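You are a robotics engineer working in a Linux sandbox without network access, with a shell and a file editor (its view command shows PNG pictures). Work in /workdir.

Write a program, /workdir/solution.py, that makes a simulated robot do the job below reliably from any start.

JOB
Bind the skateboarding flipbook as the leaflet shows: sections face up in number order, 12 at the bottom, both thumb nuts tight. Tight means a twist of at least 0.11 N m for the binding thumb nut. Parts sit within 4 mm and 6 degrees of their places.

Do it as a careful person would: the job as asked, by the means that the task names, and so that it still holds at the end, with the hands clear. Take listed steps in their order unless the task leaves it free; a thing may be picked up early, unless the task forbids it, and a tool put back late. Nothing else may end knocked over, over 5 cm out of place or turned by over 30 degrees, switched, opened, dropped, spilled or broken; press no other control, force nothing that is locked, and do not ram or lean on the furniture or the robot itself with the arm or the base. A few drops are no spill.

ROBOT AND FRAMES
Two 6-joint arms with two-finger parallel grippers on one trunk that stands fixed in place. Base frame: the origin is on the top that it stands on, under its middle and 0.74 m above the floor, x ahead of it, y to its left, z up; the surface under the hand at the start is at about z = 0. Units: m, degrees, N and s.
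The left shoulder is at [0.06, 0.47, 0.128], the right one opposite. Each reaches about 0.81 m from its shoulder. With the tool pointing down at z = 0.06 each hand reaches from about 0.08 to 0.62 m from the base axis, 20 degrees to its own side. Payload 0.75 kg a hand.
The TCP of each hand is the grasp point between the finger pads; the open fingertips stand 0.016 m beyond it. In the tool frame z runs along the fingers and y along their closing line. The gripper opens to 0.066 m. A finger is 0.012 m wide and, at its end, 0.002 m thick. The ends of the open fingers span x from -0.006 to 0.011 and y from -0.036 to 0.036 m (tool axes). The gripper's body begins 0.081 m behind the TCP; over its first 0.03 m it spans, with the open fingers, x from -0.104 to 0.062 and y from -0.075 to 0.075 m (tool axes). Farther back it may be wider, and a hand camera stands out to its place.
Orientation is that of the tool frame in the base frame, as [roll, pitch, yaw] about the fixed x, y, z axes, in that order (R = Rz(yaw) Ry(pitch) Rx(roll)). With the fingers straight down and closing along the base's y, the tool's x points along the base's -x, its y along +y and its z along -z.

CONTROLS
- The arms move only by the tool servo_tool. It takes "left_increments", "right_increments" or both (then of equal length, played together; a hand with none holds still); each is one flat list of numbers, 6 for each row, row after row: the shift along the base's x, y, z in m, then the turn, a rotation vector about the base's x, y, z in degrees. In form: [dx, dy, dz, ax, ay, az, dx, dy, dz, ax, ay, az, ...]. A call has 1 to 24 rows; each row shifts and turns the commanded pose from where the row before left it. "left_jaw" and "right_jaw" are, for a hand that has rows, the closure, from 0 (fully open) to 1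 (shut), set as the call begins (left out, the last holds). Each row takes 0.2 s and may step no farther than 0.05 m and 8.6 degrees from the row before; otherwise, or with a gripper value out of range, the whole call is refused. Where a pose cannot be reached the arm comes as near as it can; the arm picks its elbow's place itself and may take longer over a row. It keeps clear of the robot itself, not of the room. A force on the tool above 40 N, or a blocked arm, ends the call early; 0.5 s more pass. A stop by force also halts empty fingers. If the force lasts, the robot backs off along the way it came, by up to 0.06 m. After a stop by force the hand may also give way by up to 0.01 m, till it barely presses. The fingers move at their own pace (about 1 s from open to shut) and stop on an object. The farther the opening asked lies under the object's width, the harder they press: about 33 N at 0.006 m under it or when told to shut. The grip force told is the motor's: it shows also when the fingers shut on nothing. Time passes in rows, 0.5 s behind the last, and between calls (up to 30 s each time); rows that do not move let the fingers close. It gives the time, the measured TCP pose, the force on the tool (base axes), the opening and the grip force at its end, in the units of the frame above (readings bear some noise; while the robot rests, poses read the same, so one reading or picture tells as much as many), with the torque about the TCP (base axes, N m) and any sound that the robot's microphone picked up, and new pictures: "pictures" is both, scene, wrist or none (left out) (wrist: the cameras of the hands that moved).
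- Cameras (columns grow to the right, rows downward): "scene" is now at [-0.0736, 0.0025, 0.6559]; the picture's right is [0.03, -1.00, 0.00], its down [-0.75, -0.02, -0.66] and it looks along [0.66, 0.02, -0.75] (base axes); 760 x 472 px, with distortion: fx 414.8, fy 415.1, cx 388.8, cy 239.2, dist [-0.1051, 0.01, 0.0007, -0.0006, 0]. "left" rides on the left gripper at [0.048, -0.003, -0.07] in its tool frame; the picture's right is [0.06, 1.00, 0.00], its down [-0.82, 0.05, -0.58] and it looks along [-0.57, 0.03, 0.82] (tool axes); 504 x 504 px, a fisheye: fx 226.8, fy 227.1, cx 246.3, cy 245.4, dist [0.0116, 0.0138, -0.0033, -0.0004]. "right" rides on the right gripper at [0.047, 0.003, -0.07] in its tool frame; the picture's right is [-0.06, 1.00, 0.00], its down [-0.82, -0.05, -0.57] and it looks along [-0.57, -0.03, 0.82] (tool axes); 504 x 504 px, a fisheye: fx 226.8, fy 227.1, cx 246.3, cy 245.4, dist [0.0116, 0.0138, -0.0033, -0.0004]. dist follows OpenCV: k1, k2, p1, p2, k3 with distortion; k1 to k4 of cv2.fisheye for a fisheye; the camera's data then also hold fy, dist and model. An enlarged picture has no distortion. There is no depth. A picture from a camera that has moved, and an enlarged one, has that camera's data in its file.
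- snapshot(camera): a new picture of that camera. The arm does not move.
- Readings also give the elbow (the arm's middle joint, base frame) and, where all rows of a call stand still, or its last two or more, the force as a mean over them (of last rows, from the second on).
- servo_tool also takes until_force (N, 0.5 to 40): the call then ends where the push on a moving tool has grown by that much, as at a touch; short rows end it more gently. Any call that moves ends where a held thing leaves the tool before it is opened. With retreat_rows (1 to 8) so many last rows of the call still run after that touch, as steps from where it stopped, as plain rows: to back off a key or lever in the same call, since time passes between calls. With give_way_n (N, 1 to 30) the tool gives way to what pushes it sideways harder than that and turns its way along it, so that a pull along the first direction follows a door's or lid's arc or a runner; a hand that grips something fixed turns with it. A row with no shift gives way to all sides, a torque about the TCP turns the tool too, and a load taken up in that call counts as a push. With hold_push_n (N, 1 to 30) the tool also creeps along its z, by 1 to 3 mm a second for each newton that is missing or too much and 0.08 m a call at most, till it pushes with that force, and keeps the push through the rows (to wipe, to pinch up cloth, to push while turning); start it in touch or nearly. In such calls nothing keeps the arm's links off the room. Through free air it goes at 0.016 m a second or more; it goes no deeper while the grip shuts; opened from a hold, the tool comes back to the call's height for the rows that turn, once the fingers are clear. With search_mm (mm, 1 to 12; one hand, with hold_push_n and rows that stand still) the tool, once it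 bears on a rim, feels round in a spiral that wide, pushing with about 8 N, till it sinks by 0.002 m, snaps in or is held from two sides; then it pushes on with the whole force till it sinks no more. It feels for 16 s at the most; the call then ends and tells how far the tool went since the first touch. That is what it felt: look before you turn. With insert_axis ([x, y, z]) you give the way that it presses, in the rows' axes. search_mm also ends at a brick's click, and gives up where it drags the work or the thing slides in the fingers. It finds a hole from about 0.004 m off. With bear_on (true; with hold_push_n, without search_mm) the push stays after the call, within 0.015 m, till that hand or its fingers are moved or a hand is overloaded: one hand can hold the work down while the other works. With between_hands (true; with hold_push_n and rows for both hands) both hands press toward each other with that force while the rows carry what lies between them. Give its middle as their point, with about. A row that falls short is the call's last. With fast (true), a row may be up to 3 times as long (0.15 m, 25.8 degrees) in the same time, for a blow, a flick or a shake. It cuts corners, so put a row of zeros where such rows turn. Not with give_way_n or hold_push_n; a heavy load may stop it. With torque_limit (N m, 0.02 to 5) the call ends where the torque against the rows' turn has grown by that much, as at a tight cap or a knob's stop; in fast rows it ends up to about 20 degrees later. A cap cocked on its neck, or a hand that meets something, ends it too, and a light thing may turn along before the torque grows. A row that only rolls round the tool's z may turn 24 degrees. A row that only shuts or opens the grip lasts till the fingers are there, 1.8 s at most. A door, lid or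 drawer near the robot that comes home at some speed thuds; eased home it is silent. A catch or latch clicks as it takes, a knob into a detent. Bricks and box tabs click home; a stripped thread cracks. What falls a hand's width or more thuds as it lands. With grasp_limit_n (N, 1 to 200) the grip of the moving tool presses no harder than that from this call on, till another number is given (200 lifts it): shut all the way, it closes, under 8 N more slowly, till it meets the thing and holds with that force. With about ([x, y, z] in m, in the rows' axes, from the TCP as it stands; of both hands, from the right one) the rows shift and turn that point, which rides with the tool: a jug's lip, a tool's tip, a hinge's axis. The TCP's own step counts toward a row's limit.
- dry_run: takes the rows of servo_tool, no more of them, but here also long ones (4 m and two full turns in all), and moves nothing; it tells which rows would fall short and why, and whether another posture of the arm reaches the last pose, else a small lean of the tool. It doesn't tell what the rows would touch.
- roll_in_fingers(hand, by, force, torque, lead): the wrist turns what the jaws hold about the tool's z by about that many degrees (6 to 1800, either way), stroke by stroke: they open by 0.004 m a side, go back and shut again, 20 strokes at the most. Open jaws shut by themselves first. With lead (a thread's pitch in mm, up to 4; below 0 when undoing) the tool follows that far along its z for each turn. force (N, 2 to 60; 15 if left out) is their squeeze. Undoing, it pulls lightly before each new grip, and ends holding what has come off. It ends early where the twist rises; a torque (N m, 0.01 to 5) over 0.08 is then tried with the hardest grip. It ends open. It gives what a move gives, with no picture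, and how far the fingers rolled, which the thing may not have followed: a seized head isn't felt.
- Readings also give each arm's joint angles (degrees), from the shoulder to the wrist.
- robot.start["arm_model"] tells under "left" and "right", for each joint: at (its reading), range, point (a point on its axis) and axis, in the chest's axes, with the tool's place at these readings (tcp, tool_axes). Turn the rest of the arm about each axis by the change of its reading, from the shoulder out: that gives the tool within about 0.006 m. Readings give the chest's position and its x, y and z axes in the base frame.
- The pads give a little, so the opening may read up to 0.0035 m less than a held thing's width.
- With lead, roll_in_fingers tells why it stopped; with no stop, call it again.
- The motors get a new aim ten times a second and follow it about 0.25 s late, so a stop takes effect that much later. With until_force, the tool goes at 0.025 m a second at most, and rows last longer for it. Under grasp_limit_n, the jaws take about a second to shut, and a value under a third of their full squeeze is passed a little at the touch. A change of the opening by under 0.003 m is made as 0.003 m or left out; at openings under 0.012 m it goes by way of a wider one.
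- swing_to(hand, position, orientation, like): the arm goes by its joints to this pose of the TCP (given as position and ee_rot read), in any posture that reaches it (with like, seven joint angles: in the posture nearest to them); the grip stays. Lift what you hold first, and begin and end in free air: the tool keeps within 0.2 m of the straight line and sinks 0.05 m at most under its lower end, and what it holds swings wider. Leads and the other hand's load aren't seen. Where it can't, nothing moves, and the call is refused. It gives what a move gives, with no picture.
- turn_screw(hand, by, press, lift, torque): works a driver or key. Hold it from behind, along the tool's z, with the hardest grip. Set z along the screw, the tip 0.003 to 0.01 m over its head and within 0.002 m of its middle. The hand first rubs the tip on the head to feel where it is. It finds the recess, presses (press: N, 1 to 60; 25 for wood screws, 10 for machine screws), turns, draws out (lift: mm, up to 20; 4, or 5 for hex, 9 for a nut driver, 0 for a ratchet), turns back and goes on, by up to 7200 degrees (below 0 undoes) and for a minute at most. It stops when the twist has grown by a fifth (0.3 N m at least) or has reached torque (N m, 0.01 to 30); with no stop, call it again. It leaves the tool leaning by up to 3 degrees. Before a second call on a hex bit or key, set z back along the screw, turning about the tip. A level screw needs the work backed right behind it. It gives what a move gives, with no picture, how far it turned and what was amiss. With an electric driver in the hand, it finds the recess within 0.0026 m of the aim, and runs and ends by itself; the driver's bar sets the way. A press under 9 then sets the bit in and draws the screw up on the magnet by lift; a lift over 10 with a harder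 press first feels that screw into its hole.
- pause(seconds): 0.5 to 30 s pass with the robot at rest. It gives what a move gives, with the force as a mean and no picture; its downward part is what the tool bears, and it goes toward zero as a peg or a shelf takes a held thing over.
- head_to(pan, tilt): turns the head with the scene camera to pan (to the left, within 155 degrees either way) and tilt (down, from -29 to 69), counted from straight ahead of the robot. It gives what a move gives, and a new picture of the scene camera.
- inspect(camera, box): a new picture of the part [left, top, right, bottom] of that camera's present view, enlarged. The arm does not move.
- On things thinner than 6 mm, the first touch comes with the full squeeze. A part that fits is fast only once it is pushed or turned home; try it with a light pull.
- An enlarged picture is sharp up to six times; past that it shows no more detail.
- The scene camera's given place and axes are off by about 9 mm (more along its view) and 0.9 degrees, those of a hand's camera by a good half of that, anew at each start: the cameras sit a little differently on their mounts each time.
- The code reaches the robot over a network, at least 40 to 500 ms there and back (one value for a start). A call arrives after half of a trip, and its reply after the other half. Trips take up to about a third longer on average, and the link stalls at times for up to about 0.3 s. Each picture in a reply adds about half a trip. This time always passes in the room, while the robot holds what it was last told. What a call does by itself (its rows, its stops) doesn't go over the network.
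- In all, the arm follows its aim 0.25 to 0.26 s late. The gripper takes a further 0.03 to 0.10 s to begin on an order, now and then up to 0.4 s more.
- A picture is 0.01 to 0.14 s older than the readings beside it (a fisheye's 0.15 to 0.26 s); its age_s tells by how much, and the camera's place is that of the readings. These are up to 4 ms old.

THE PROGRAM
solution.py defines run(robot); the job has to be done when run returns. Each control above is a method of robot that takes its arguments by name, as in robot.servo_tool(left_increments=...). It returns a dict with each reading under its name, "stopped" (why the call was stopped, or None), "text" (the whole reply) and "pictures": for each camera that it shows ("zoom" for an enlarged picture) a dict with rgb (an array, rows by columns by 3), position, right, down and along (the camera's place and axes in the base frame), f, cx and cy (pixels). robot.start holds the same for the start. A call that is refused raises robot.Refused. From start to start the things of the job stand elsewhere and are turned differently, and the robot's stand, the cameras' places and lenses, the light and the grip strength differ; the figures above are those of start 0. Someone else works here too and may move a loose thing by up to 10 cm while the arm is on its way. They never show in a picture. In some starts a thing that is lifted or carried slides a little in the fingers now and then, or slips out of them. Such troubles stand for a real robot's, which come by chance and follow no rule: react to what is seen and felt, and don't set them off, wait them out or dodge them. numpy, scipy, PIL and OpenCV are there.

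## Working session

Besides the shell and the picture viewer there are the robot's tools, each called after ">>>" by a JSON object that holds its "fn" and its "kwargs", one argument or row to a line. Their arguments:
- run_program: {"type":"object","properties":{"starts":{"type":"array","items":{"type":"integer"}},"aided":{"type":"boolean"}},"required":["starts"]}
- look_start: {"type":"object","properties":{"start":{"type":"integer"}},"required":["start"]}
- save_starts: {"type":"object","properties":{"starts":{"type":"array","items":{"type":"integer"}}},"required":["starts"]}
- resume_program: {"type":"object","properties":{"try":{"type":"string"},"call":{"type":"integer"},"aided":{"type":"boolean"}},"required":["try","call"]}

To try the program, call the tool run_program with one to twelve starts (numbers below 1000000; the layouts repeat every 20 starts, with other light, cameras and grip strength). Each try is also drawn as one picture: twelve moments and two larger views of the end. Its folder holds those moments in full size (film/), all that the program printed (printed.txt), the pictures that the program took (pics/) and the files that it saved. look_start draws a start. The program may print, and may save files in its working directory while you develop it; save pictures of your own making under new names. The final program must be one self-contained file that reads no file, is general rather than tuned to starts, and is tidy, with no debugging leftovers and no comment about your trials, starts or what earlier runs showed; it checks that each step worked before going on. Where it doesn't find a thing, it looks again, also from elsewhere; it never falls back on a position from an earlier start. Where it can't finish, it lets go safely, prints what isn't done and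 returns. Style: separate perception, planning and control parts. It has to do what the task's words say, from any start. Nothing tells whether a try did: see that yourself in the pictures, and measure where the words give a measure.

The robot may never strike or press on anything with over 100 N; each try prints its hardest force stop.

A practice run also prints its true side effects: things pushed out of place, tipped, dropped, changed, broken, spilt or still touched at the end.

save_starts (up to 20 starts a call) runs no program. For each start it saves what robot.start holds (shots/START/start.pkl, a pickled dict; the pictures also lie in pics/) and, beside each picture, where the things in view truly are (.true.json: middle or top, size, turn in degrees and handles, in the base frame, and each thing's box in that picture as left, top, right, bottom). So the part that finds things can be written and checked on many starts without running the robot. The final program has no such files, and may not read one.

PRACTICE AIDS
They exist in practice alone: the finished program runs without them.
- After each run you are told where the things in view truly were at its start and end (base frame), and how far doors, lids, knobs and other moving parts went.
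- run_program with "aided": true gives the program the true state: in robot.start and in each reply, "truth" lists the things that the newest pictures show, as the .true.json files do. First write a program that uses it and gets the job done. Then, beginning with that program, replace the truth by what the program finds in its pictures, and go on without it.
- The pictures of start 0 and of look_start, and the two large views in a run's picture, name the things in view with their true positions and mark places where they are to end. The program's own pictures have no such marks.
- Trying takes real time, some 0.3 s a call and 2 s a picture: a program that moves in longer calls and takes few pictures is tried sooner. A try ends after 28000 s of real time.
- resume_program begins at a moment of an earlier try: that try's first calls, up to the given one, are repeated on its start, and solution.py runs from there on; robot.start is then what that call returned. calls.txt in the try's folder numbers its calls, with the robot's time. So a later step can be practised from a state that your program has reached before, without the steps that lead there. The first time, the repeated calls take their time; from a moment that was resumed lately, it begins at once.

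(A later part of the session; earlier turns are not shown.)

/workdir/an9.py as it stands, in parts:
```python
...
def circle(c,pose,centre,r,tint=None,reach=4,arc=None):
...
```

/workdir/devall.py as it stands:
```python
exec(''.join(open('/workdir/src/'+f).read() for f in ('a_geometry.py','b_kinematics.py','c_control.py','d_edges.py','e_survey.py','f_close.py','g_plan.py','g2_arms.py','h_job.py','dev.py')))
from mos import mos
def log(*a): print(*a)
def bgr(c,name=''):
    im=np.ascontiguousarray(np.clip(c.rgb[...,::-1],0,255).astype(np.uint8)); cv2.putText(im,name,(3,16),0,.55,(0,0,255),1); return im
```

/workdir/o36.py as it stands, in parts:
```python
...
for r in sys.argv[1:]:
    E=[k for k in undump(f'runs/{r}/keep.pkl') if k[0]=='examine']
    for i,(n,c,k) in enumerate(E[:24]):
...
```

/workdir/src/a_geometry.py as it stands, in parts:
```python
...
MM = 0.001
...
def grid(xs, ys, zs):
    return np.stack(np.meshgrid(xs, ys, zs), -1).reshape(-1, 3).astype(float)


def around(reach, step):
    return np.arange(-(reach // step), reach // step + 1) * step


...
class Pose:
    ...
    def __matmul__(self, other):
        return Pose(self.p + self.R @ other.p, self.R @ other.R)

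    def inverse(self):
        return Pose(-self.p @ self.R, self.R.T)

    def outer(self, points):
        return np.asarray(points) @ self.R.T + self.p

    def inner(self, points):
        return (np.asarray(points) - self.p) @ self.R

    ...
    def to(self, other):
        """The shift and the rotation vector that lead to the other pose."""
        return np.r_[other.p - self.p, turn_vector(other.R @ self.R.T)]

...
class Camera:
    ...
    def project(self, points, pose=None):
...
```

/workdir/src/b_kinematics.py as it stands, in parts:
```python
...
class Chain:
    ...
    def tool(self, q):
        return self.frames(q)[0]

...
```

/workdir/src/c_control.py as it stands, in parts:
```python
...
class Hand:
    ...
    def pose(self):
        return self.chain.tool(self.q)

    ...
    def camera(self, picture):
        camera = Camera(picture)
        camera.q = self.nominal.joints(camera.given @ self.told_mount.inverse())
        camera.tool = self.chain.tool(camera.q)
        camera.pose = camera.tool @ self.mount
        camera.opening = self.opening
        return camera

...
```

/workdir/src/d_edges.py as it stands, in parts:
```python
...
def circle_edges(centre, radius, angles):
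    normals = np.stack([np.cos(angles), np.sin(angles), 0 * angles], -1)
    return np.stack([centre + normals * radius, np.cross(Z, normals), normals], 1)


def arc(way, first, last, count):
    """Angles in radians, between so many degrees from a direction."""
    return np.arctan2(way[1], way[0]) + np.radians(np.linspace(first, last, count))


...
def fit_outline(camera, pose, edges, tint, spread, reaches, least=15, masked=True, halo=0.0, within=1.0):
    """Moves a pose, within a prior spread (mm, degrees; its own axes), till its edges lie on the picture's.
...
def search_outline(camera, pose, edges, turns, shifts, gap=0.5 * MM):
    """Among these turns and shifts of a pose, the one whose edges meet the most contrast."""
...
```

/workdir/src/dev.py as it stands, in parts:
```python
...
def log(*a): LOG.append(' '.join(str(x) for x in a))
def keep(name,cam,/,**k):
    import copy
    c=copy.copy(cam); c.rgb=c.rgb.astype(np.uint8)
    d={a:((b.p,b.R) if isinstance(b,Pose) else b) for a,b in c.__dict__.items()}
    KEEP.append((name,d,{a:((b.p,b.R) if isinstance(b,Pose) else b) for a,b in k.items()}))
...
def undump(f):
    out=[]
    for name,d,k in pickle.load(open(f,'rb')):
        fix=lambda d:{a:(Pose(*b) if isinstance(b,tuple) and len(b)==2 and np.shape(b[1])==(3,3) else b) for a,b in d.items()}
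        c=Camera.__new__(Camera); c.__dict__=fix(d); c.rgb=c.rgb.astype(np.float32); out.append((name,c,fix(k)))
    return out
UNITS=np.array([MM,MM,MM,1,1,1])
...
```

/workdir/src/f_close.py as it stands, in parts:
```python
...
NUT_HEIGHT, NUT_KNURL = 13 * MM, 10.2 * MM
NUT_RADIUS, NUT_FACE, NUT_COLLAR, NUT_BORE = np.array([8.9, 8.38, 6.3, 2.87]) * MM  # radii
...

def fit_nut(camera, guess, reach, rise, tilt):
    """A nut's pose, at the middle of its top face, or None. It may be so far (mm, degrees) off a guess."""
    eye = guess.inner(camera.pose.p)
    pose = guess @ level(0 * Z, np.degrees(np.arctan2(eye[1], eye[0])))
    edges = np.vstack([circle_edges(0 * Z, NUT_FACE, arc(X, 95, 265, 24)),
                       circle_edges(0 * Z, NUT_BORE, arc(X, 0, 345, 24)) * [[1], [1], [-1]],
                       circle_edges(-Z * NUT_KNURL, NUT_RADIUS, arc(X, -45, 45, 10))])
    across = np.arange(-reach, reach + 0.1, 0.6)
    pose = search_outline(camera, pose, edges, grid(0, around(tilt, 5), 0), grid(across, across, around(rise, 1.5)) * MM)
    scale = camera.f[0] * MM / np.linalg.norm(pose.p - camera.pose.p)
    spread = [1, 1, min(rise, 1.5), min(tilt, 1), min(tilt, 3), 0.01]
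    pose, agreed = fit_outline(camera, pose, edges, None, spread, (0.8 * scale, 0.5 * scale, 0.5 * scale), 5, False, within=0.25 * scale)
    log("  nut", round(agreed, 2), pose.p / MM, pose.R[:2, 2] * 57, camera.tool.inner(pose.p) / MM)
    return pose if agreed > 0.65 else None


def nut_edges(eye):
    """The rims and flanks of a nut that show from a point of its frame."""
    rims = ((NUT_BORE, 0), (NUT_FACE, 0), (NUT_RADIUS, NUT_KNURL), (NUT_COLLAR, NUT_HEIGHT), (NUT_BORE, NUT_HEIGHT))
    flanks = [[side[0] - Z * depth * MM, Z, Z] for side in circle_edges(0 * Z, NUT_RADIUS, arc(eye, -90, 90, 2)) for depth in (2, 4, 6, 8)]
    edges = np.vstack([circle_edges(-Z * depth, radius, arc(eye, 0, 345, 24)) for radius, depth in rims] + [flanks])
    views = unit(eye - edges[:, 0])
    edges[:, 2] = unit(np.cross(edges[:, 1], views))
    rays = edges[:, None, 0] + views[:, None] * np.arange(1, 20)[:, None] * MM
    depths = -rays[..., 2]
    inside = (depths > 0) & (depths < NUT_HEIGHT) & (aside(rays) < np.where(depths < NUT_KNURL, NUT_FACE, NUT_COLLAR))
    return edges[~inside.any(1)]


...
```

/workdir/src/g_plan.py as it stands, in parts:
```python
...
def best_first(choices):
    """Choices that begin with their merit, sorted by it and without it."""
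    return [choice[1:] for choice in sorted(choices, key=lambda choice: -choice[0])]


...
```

```bash
cd /workdir && grep -h -B2 "^pressed" runs/043_*/log.txt | grep -v "^--" | paste - - - | awk '{print}' | sed 's/  */ /g' | cut -c1-230 | sed -E 's/ nut ([0-9.]+) \[[^]]*\] (\[[^]]*\]) (\[[^]]*\])/\1 \2 \3/; s/(on \[[^]]*\]) \[[^]]*\] \[\]/\1/'; grep -n -B22 -A12 "^FAILED" runs/043_start205/log.txt | cut -c1-140
```

```text
0.84 [-0.42 -0.2 ] [-1.43 0.05 3.75]	on [-0.04 -0.43 -5.29 -0.05 0.3 -0. ]	pressed [ 1.05 0.47 1.46 0.64 -0.33 0. ] []
0.86 [-0.66 0.1 ] [-0.4 -0.03 4.84]	on [-0.04 -0.65 -5.1 -0.13 -0.17 -0. ]	pressed [ 0.37 -0.36 2. -0.03 -0.26 -0. ] []
0.97 [-0.4 -0.74] [1.58 0.02 3.74]	on [-0.1 -1.21 -5.77 -0.11 -0.02 0. ]	pressed [ 0.68 0.67 2.03 0.02 -0.08 -0. ] []
0.91 [-0.36 -0.21] [-1.85 0.02 7.48]	on [-0.33 -0.25 -6.08 0.02 0.28 0. ]	pressed [ 0.48 0.24 1.11 0.25 -0.21 0. ] []
0.97 [-0.65 0.56] [-0.74 0.12 5.29]	on [ 0.2 0.19 -4.32 -0.12 -0.17 0. ]	pressed [ 0.77 0.18 1.69 0.14 -0.03 -0. ] []
0.69 [-3.08 -0.05] [-1.18 0.46 10.41]	on [-0.48 1.06 -5.76 0.37 -0.12 -0. ]	pressed [ 0.2 -0.63 4.68 -0.67 -0.51 0. ] []
0.91 [-0.51 -0.07] [-1.26 0.16 5. ]	on [-0.06 0.68 -5.98 0.05 -0.11 0. ]	pressed [ 0.12 0.02 0.73 0.14 -0.07 -0. ] []
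0.93 [-0.73 -0.32] [-0.28 0.12 5.96]	on [ 0.89 0.37 -4.58 -0.07 -0. 0. ]	pressed [ 0.78 -1.11 0.88 -0.21 -0.03 0. ] []
0.98 [-0.75 -0.11] [1.13 0.19 6.63]	on [ 0.77 -0.13 -5.17 0.03 0.3 -0. ]	pressed [ 1. -0.14 0.22 0.14 0.09 0. ] []
0.81 [-0.63 -0.4 ] [-1.25 -0.09 5.93]	on [-0.28 -0.72 -4.03 0.06 0.01 -0. ]	pressed [-0.05 -0.01 0.27 0.05 0.01 -0. ] []
on [ 2.01 -0.06 -2.33 0.31 -0.33 0. ]	on [ 0.01 -0.09 -4.61 -0.13 0.14 0. ] [ 0.04 -0.02 0. 0.05 0.04 0.01] []	pressed [-0.02 -0.11 0.52 0.08 -0.05 0. ] []
on [ 2.25 -1.08 -2.83 0.28 -0.35 0. ]	on [-0.03 -1.13 -3.62 -0.11 -0.04 -0. ] [ 0.37 -0.16 0.03 0.04 -0.11 0.08] []	pressed [ 0.43 0.01 1.28 0.02 -0.11 -0. ] []
0.93 [-0.03 -0.03] [-1.53 0.01 6.02]	on [ 0.4 -0.64 -3.33 0.11 -0.09 0. ]	pressed [-0.18 0.35 1.97 0.1 -0.09 0. ] []
on [ 0.73 -0.6 -6.05 -0.36 -0.01 -0. ]	on [ 0.37 -0.08 -4.44 0.1 -0.21 -0. ] [ 0.32 -0.16 0.01 -0.1 -0.11 0.06] []	pressed [ 0.56 0.34 1.21 0.02 -0.02 -0. ] []
0.95 [-0.2 0. ] [-2.72 0.11 6.53]	on [ 1.09 0.48 -0.04 0.6 -0.39 0. ]	pressed [ 0.58 -0.27 1.45 0.47 -0.25 0. ] []
0.9 [-0.85 -0.21] [-1.37 0.14 4.99]	on [ 0.31 0.34 -1.55 0.38 -0.15 0. ]	pressed [-0.02 0.04 -0.24 0.36 -0.05 0. ] []
0.95 [-0.72 -0.02] [-1.35 0.11 6.77]	on [ 0.19 0.54 -3.8 -0. 0.08 0. ]	pressed [ 0.29 0.08 0.03 -0.08 -0.19 0. ] []
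on [ 0.81 -0.33 -2.57 0.15 -0.19 0. ]	on [ 0.67 0.49 -4.48 0.26 -0.16 0. ] [ 0.44 -0.16 -0. -0.01 -0.07 0.09] []	pressed [ 0.06 -0.16 1.27 0.06 0.1 -0. ] []
0.97 [-0.95 -0.27] [-2.05 0.01 5.84]	on [ 0.87 0.87 -0.5 0.3 -0.18 -0. ]	pressed [ 0.34 0.85 0.18 0.26 -0.05 0. ] []
0.86 [-0.94 0.02] [0.05 0.11 5.34]	on [ 0.06 -0.85 -4.22 0.08 0.13 -0. ]	pressed [ 1.41 0.27 2.14 0.37 -0.07 0. ] []
0.97 [-0.42 0.29] [0.36 0.15 4.93]	on [ 0.38 -0.4 -5.4 -0.12 0.07 -0. ]	pressed [ 0.21 -0.39 1.71 0.15 -0. -0. ] []
on [ 0.77 -0.44 -5.18 0.08 -0.18 -0. ]	on [ 0.13 0.03 -4.9 -0.05 -0. 0. ] [ 0.12 -0.06 -0.01 0. -0.03 0. ] []	pressed [ 0.78 -0.03 -0.28 0.12 -0.1 -0. ] []
0.98 [-0.8 0.19] [6.41 0.14 6.98]	on [ 0.62 -0.56 -2.95 -0.16 -0.2 0. ]	pressed [ 0.24 0.45 -0.04 -0.23 -0.15 0. ] []
0.98 [-0.84 -0.41] [ 2.85 -0.01 3.69]	on [-0.29 -0.28 -4.95 0.25 0.05 -0. ]	pressed [ 0.25 0.16 -0.07 -0.07 0.08 -0. ] []
0.86 [-0.01 -0.4 ] [ 1.56 -0.04 13.39]	on [-0.58 -0.47 -5.94 -0.11 0.1 -0. ]	pressed [ 0.05 -0.38 0.06 -0.11 0.09 -0. ] []
292-RETRY
293-  held 0.95 [0.12 0.13 0.04 0.55 0.04 0.35]
294-  tips 1.0
295-posts [ 0.11 -0.59  1.02 -0.    0.   -0.07] [312.33   0.55  63.46]
296-on [-0.34 -0.88  0.63  0.05  0.21  0.16] [1.7, 1.5, 3.4]
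297-  held 0.81 [-0.14 -0.05  0.07 -0.21 -0.18 -0.09]
298-sunk [1.51 1.23] None
299-RETRY
300-  held 0.93 [ 0.12  0.03 -0.08  0.15  0.17  0.09]
301-  tips 1.0
302-posts [ 0.05 -0.44 -0.46  0.    0.    0.17] [312.38   0.11  62.39]
303-on [ 0.26  0.3   0.4   0.34 -0.17  0.2 ] [0.6, -1.2, 1.5]
304-  held 0.69 [ 0.26 -0.06  0.13 -0.24  0.05 -0.14]
305-sunk [0.85 0.78] None
306-RETRY
307-  held 0.91 [-0.24  0.07 -0.18  0.27  0.07  0.18]
308-  tips 1.0
309-posts [-0.08  0.26  0.26 -0.    0.   -0.01] [312.3    0.37  62.93]
310-on [-0.42 -0.43 -0.59 -0.08 -0.31  0.36] [1.1, 1.6, 2.5]
311-  held 0.79 [-0.16 -0.05  0.15 -0.17 -0.26 -0.11]
312-sunk [0.06 0.13] None
313-RETRY
314:FAILED 0.0656 None
315-SEEK front cover [498.96 -37.88  15.95] 2 None
316-  in place 0.79 [1.41 0.98]
317-  warmth 0.14 60
318-  sought 1.0 [498.16 -35.78  15.5 ] 2.3 0.4
319-  warmth 0.28 116
320-  refined 1.0 [498.06 -35.81  15.78] 2.2 0.0
321-== front cover right 30 614 923.7
322-  lying 1.0
323-card [0.31 0.17 0.11 0.   0.   0.01]
324-  lying 1.0
325-card [ 0.35 -0.27 -0.11  0.    0.    0.02]
326-down [ 1.04  0.19  1.93  0.64 -0.55  0.16]
```

```bash
cd /workdir && cat > o39.py <<'EOF'
import glob,re,sys,numpy as np
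for r in sorted(glob.glob(sys.argv[1])):
    L=open(r+'/log.txt').read().split('\n'); part=None; on=None; sunk=None; pz=None; seq=[]
    nums=lambda s:[float(x) for x in re.findall(r'-?\d+\.?\d*',s)]
    for l in L:
        if l.startswith('== '):
            if any(x.endswith('R') for x in seq): print(r[-3:],part,' | '.join(seq))
            part=' '.join(l.split()[1:5]); seq=[]; on=None
        if l.startswith('posts [') : pz=nums(l)[-1]; on=None
        if l.startswith('on ['): on=nums(l)[:3]
        if l.startswith('sunk'): s=nums(l); seq.append(f'z{pz:.1f} m{on[2]:.1f} s{s[0]:.1f},{s[1]:.1f}')
        if l.startswith('RETRY'):
            if on is None: seq.append('noaim R')
            else: seq[-1]+=' R'
            on=None
EOF
python o39.py 'runs/043_*'
```

```text
200 section 12 right 20 z65.5 m-3.3 s1.3,1.0 R | z65.7 m-0.4 s4.1,4.2
200 section 9 left 20 z66.6 m-5.4 s-0.8,-1.3 R | z66.7 m0.5 s5.1,4.8
200 section 5 left 20 z66.8 m-2.5 s1.9,1.9 R | z67.0 m0.3 s4.9,4.7
201 section 5 left 20 z66.2 m-2.8 s1.8,1.9 R | z66.4 m-0.1 s4.4,4.5
201 section 3 right 20 z64.9 m-4.7 s-0.2,-0.6 R | z64.8 m-0.1 s4.0,4.2
203 section 11 right 20 z66.3 m-2.2 s2.1,2.4 R | z66.7 m-0.1 s4.3,4.5
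203 section 9 left 20 z65.9 m-3.4 s1.2,1.2 R | z65.7 m-0.4 s4.1,4.2
203 section 5 left 20 z66.0 m-2.2 s2.4,2.1 R | z66.0 m0.2 s4.8,4.6
203 section 4 left 20 z65.9 m-2.3 s2.3,2.2 R | z65.8 m0.7 s5.3,5.3
205 section 10 left 20 z65.3 m-2.5 s2.2,1.8 R | z65.6 m-5.0 s-0.4,-0.7 R | z65.4 m-2.2 s2.4,2.2 R | z65.6 m1.7 s6.2,6.2
205 section 8 right 20 z62.1 m-3.2 s1.0,1.1 R | z62.6 m0.5 s4.9,4.7
205 front cover right 30 z62.8 m0.7 s1.1,0.9 R | z62.4 m0.6 s1.0,0.6 R | z63.5 m0.6 s1.5,1.2 R | z62.4 m0.4 s0.8,0.8 R | z62.9 m-0.6 s0.1,0.1 R
205 front cover right 30 z62.9 m1.4 s1.2,1.2 R | z63.4 m0.1 s0.3,-0.4 R | z62.7 m3.3 s4.0,3.5
206 spine bar left 20 z65.1 m-3.2 s0.1,-0.6 R | z65.4 m0.6 s4.4,4.0
207 section 10 left 20 z66.3 m-4.2 s0.3,-0.0 R | z66.6 m2.0 s6.5,6.4
207 section 7 left -10 z64.6 m-2.3 s2.1,2.3 R | z64.6 m-0.5 s4.0,4.1
208 section 7 left 20 z64.3 m-5.4 s-0.8,-1.0 R | z66.1 m-5.1 s-0.6,-0.8 R | z65.9 m2.8 s7.2,7.4
208 section 3 right 20 z64.1 m-3.5 s1.1,0.3 R | z64.4 m-3.6 s1.1,0.4 R | z64.8 m2.4 s7.3,7.1
208 spine bar left 20 z65.6 m-3.3 s1.5,0.9 R | z65.0 m-0.3 s5.7,4.8
209 section 12 right 20 z65.7 m-4.5 s-0.1,-0.2 R | z65.5 m-4.5 s0.0,-0.2 R | z65.9 m0.7 s5.1,5.4
209 section 10 left 20 z66.3 m-2.9 s1.6,1.6 R | z66.3 m1.2 s5.7,5.8
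209 section 9 left 20 z66.1 m-3.2 s1.5,1.1 R | z66.1 m-2.4 s2.3,2.0 R | noaim R | z66.2 m-0.6 s4.0,4.0
209 section 6 right 20 z65.4 m-2.4 s1.6,2.2 R | z65.2 m-3.7 s0.5,0.7 R | z65.5 m0.6 s4.8,5.4
209 front cover right 30 z65.7 m-2.1 s1.6,0.7 R | z65.2 m-2.7 s0.8,0.4 R | z65.7 m-0.2 s2.5,2.4
209 spine bar left 20 z65.7 m-3.1 s1.3,1.3 R | z65.7 m-2.8 s2.0,1.4 R | z66.5 m0.4 s4.6,4.8
210 section 3 right 20 z66.1 m-2.5 s2.1,1.7 R | z66.5 m1.9 s6.3,6.3
210 front cover right 30 z66.6 m-2.4 s0.9,0.5 R | z66.0 m0.6 s3.7,3.5
211 section 6 right 20 z67.8 m-3.3 s1.2,1.2 R | z67.8 m0.1 s4.6,4.4
211 section 1 right 20 z67.8 m-2.3 s2.1,2.1 R | z67.0 m-0.5 s3.9,4.1
```

```bash
cd /workdir && cat > o40.py <<'EOF'
exec(open('devall.py').read())
K=undump('runs/043_start202/keep.pkl')
idx=[i for i,k in enumerate(K) if k[0]=='examine']
ims=[]
for n,c,k in K[idx[2]:idx[3]+1]:
    if n in('nut','post','examine'):
        ims.append(cv2.resize(bgr(c,n),(330,330)))
print(len(ims))
while len(ims)%4: ims.append(0*ims[0])
cv2.imwrite('pics/a.png',np.vstack([np.hstack(ims[i:i+4]) for i in range(0,len(ims),4)]))
EOF
python o40.py
```

```text
10
```

View /workdir/pics/a.png

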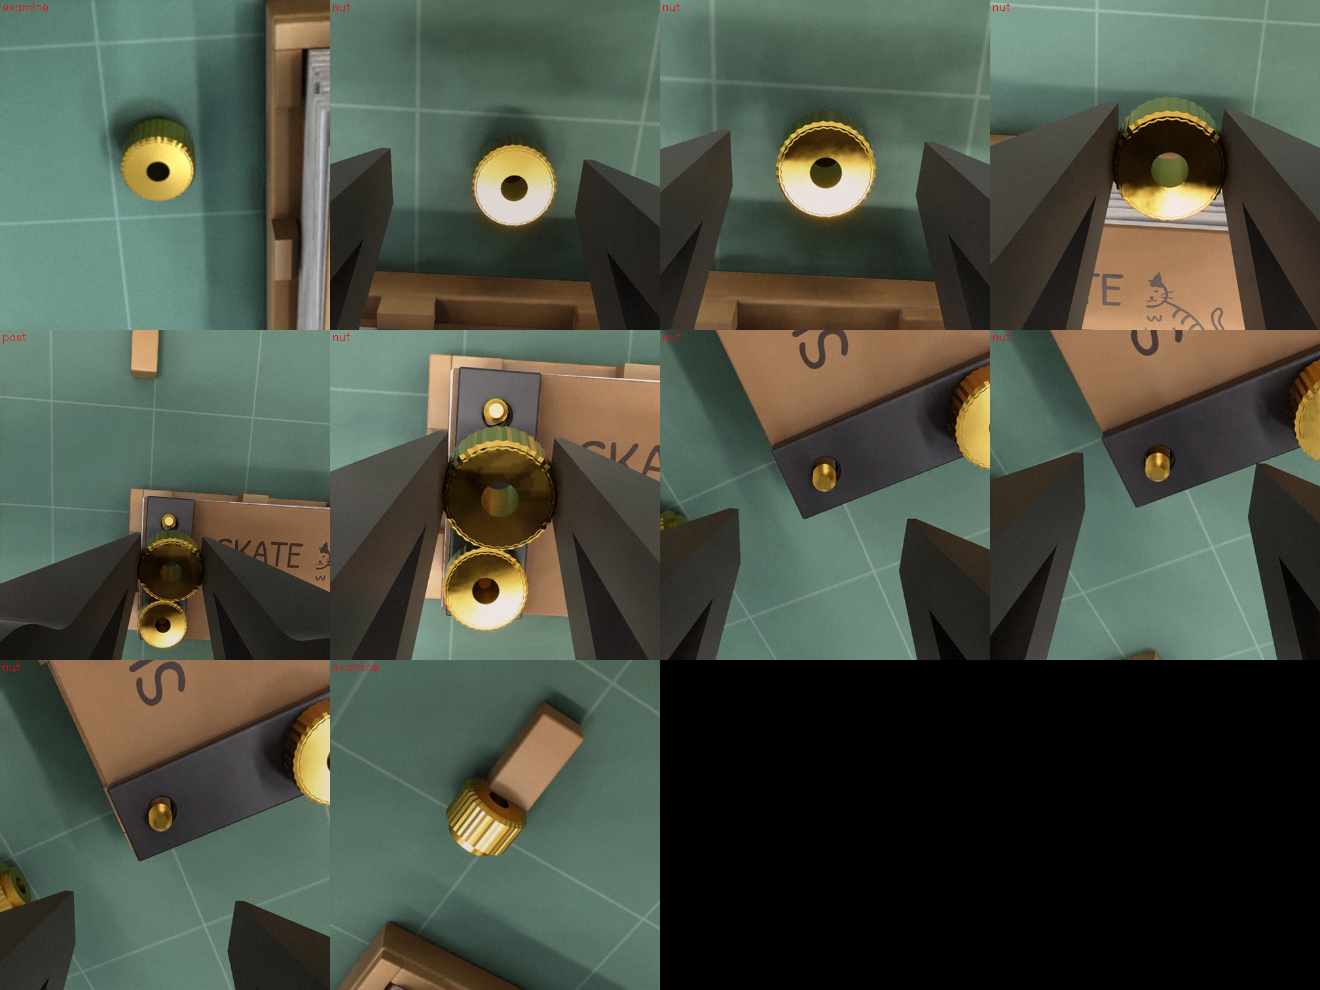

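```bash
cd /workdir && cat > o41.py <<'EOF'
exec(open('devall.py').read())
K=undump('runs/043_start202/keep.pkl')
idx=[i for i,k in enumerate(K) if k[0]=='examine']
N=[k for k in K[idx[2]:idx[3]+1] if k[0]=='nut'][2:4]
def draw(c,pose):
    im=cv2.resize(bgr(c),None,fx=1,fy=1); s=640/im.shape[0]; im=cv2.resize(im,(640,640))
    for z,r in((0,NUT_FACE),(0,NUT_BORE),(NUT_KNURL,NUT_RADIUS),(NUT_HEIGHT,NUT_BORE)):
        for p in c.project(pose.outer(circle_edges(-Z*z,r,arc(X,0,350,36))[:,0])): cv2.circle(im,tuple(np.int32((p+.5)*s)),1,(0,0,255),-1)
    return im[100:540,100:540]
rows=[]
held0=N[0][1].tool.inverse()@N[0][2]['guess']
for n,c,k in N:
    g=c.tool@held0; print('as taken',held0.p/MM, c.rgb.shape)
    a=fit_nut(c,k['guess'],6,4.5,10); b=fit_nut(c,g,6,4.5,.3) or g
    rows.append(np.hstack([draw(c,g),draw(c,a),draw(c,b)]))
cv2.imwrite('pics/a.png',np.vstack(rows))
EOF
python o41.py
```

```text
as taken [ 1.39 -1.28  5.88] (504, 504, 3)
  nut 0.76 [372.59 -27.72 105.94] [13.09 -1.44] [0.41 0.14 7.56]
  nut 0.81 [373.59 -27.66 108.69] [ 0.22 -0.49] [1.87 0.06 5.03]
as taken [ 1.39 -1.28  5.88] (504, 504, 3)
  nut 0.69 [314.99  36.81  97.46] [-3.08 -0.05] [-1.18  0.46 10.41]
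  nut 0.76 [315.58  37.34 103.53] [-13.68   1.38] [1.82 0.09 5.09]
```

View /workdir/pics/a.png

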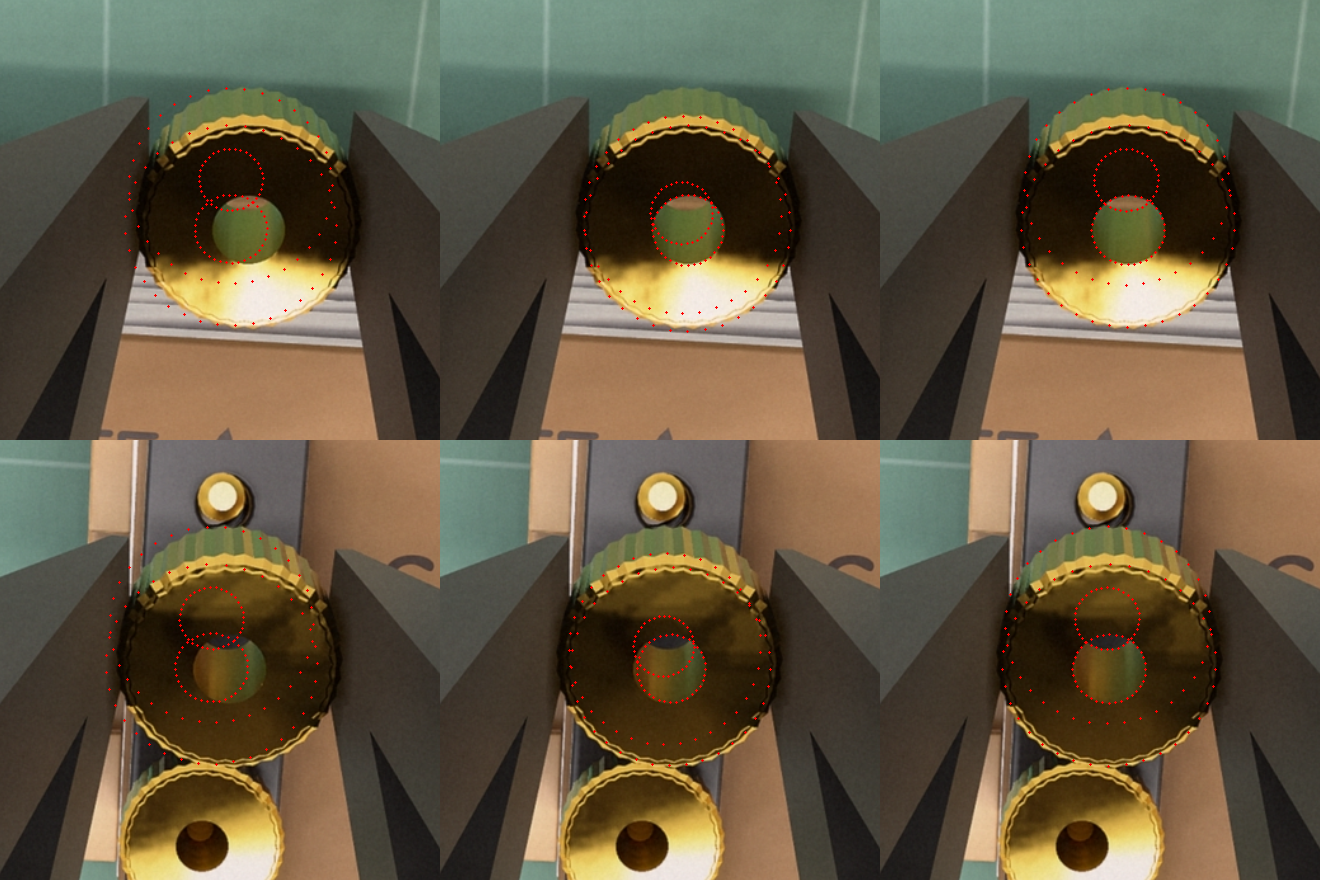

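```bash
cd /workdir && python - <<'EOF'
s=open('src/f_close.py').read()
i=s.index('    across = np.arange(-reach, reach + 0.1, 0.6)\n'); j=s.index('def nut_edges')
s=s[:i]+'''    shifts = grid(*[np.arange(-reach, reach + 0.1, 0.6)] * 2, around(rise, 1.5)) * MM
    reaches = np.array([0.8, 0.5, 0.5]) * camera.f[0] * MM / np.linalg.norm(eye)
    spread, fits = [1, 1, min(rise, 1.5), min(tilt, 1), min(tilt, 3), 0.01], []
    for pitch in around(tilt, 5):
        start = search_outline(camera, pose, edges, [Y * pitch], shifts)
        fitted, agreed = fit_outline(camera, start, edges, None, spread, reaches, 5, False, within=reaches[-1] / 2)
        fits.append((agreed - 0.005 * abs(pitch), fitted, agreed))
    pose, agreed = best_first(fits)[0]
    log("  nut", round(agreed, 2), pose.p / MM, pose.R[:2, 2] * 57, camera.tool.inner(pose.p) / MM)
    return pose if agreed > 0.65 else None


'''+s[j:]
open('src/f_close.py','w').write(s)
EOF
cat > o42.py <<'EOF'
exec(open('devall.py').read())
import sys,glob,time
new=fit_nut
src=open('old/src_043/f_close.py').read(); exec(src[src.index('def fit_nut'):src.index('def nut_edges')]); old=fit_nut
LAST=[None]
def log(*a): LAST[0]=a
for r in sys.argv[1:]:
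    K=undump(f'runs/{r}/keep.pkl'); n=0; t0=t1=0
    for i,(name,c,k) in enumerate(K):
        if name!='nut': continue
        g=k['guess']; held=c.opening<.02
        if not held and (g.p[2]<.05 or i%3): continue
        t=time.time(); a=old(c,g,6,4.5,10); sa=LAST[0][1]; t0+=time.time()-t; t=time.time(); b=new(c,g,6,4.5,10); sb=LAST[0][1]; t1+=time.time()-t; n+=1
        d=a.to(b)/UNITS if a and b else None
        if d is None or np.abs(d[:3]).max()>.5 or np.abs(d[3:5]).max()>1.2 or (held and g.inverse().__matmul__(b).tilt>2): print(r,i,held,sa,sb,a and round((g.inverse()@a).tilt,1),b and round((g.inverse()@b).tilt,1),d)
    print(r,n,round(t0/n,2),round(t1/n,2),flush=True)
EOF
(timeout 570 python o42.py $(cd runs; ls -d 043_* | head -6) > o42a.txt & timeout 570 python o42.py $(cd runs; ls -d 043_* | tail -6) > o42b.txt; wait); cat o42a.txt o42b.txt
```

```text
043_start200 15 0.21 0.31
043_start201 12 0.19 0.27
043_start202 82 True 0.76 0.88 13.1 0.7 [  1.33   0.08   3.7   -1.28 -12.42   0.1 ]
043_start202 84 True 0.69 0.81 2.4 6.5 [ 0.08  0.23  0.75 -2.56  8.55 -0.14]
043_start202 87 False 0.48 0.53 None None None
043_start202 16 0.18 0.26
043_start203 15 0.19 0.24
043_start204 14 0.18 0.25
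043_start205 87 True 0.9 0.9 3.7 3.6 [ 0.01 -0.03 -0.06 -0.13 -0.01 -0.01]
043_start205 13 0.19 0.26
043_start206 18 0.21 0.32
043_start207 13 0.19 0.29
043_start208 14 0.18 0.26
043_start209 17 0.17 0.24
043_start210 17 0.18 0.25
043_start211 16 0.19 0.26
```

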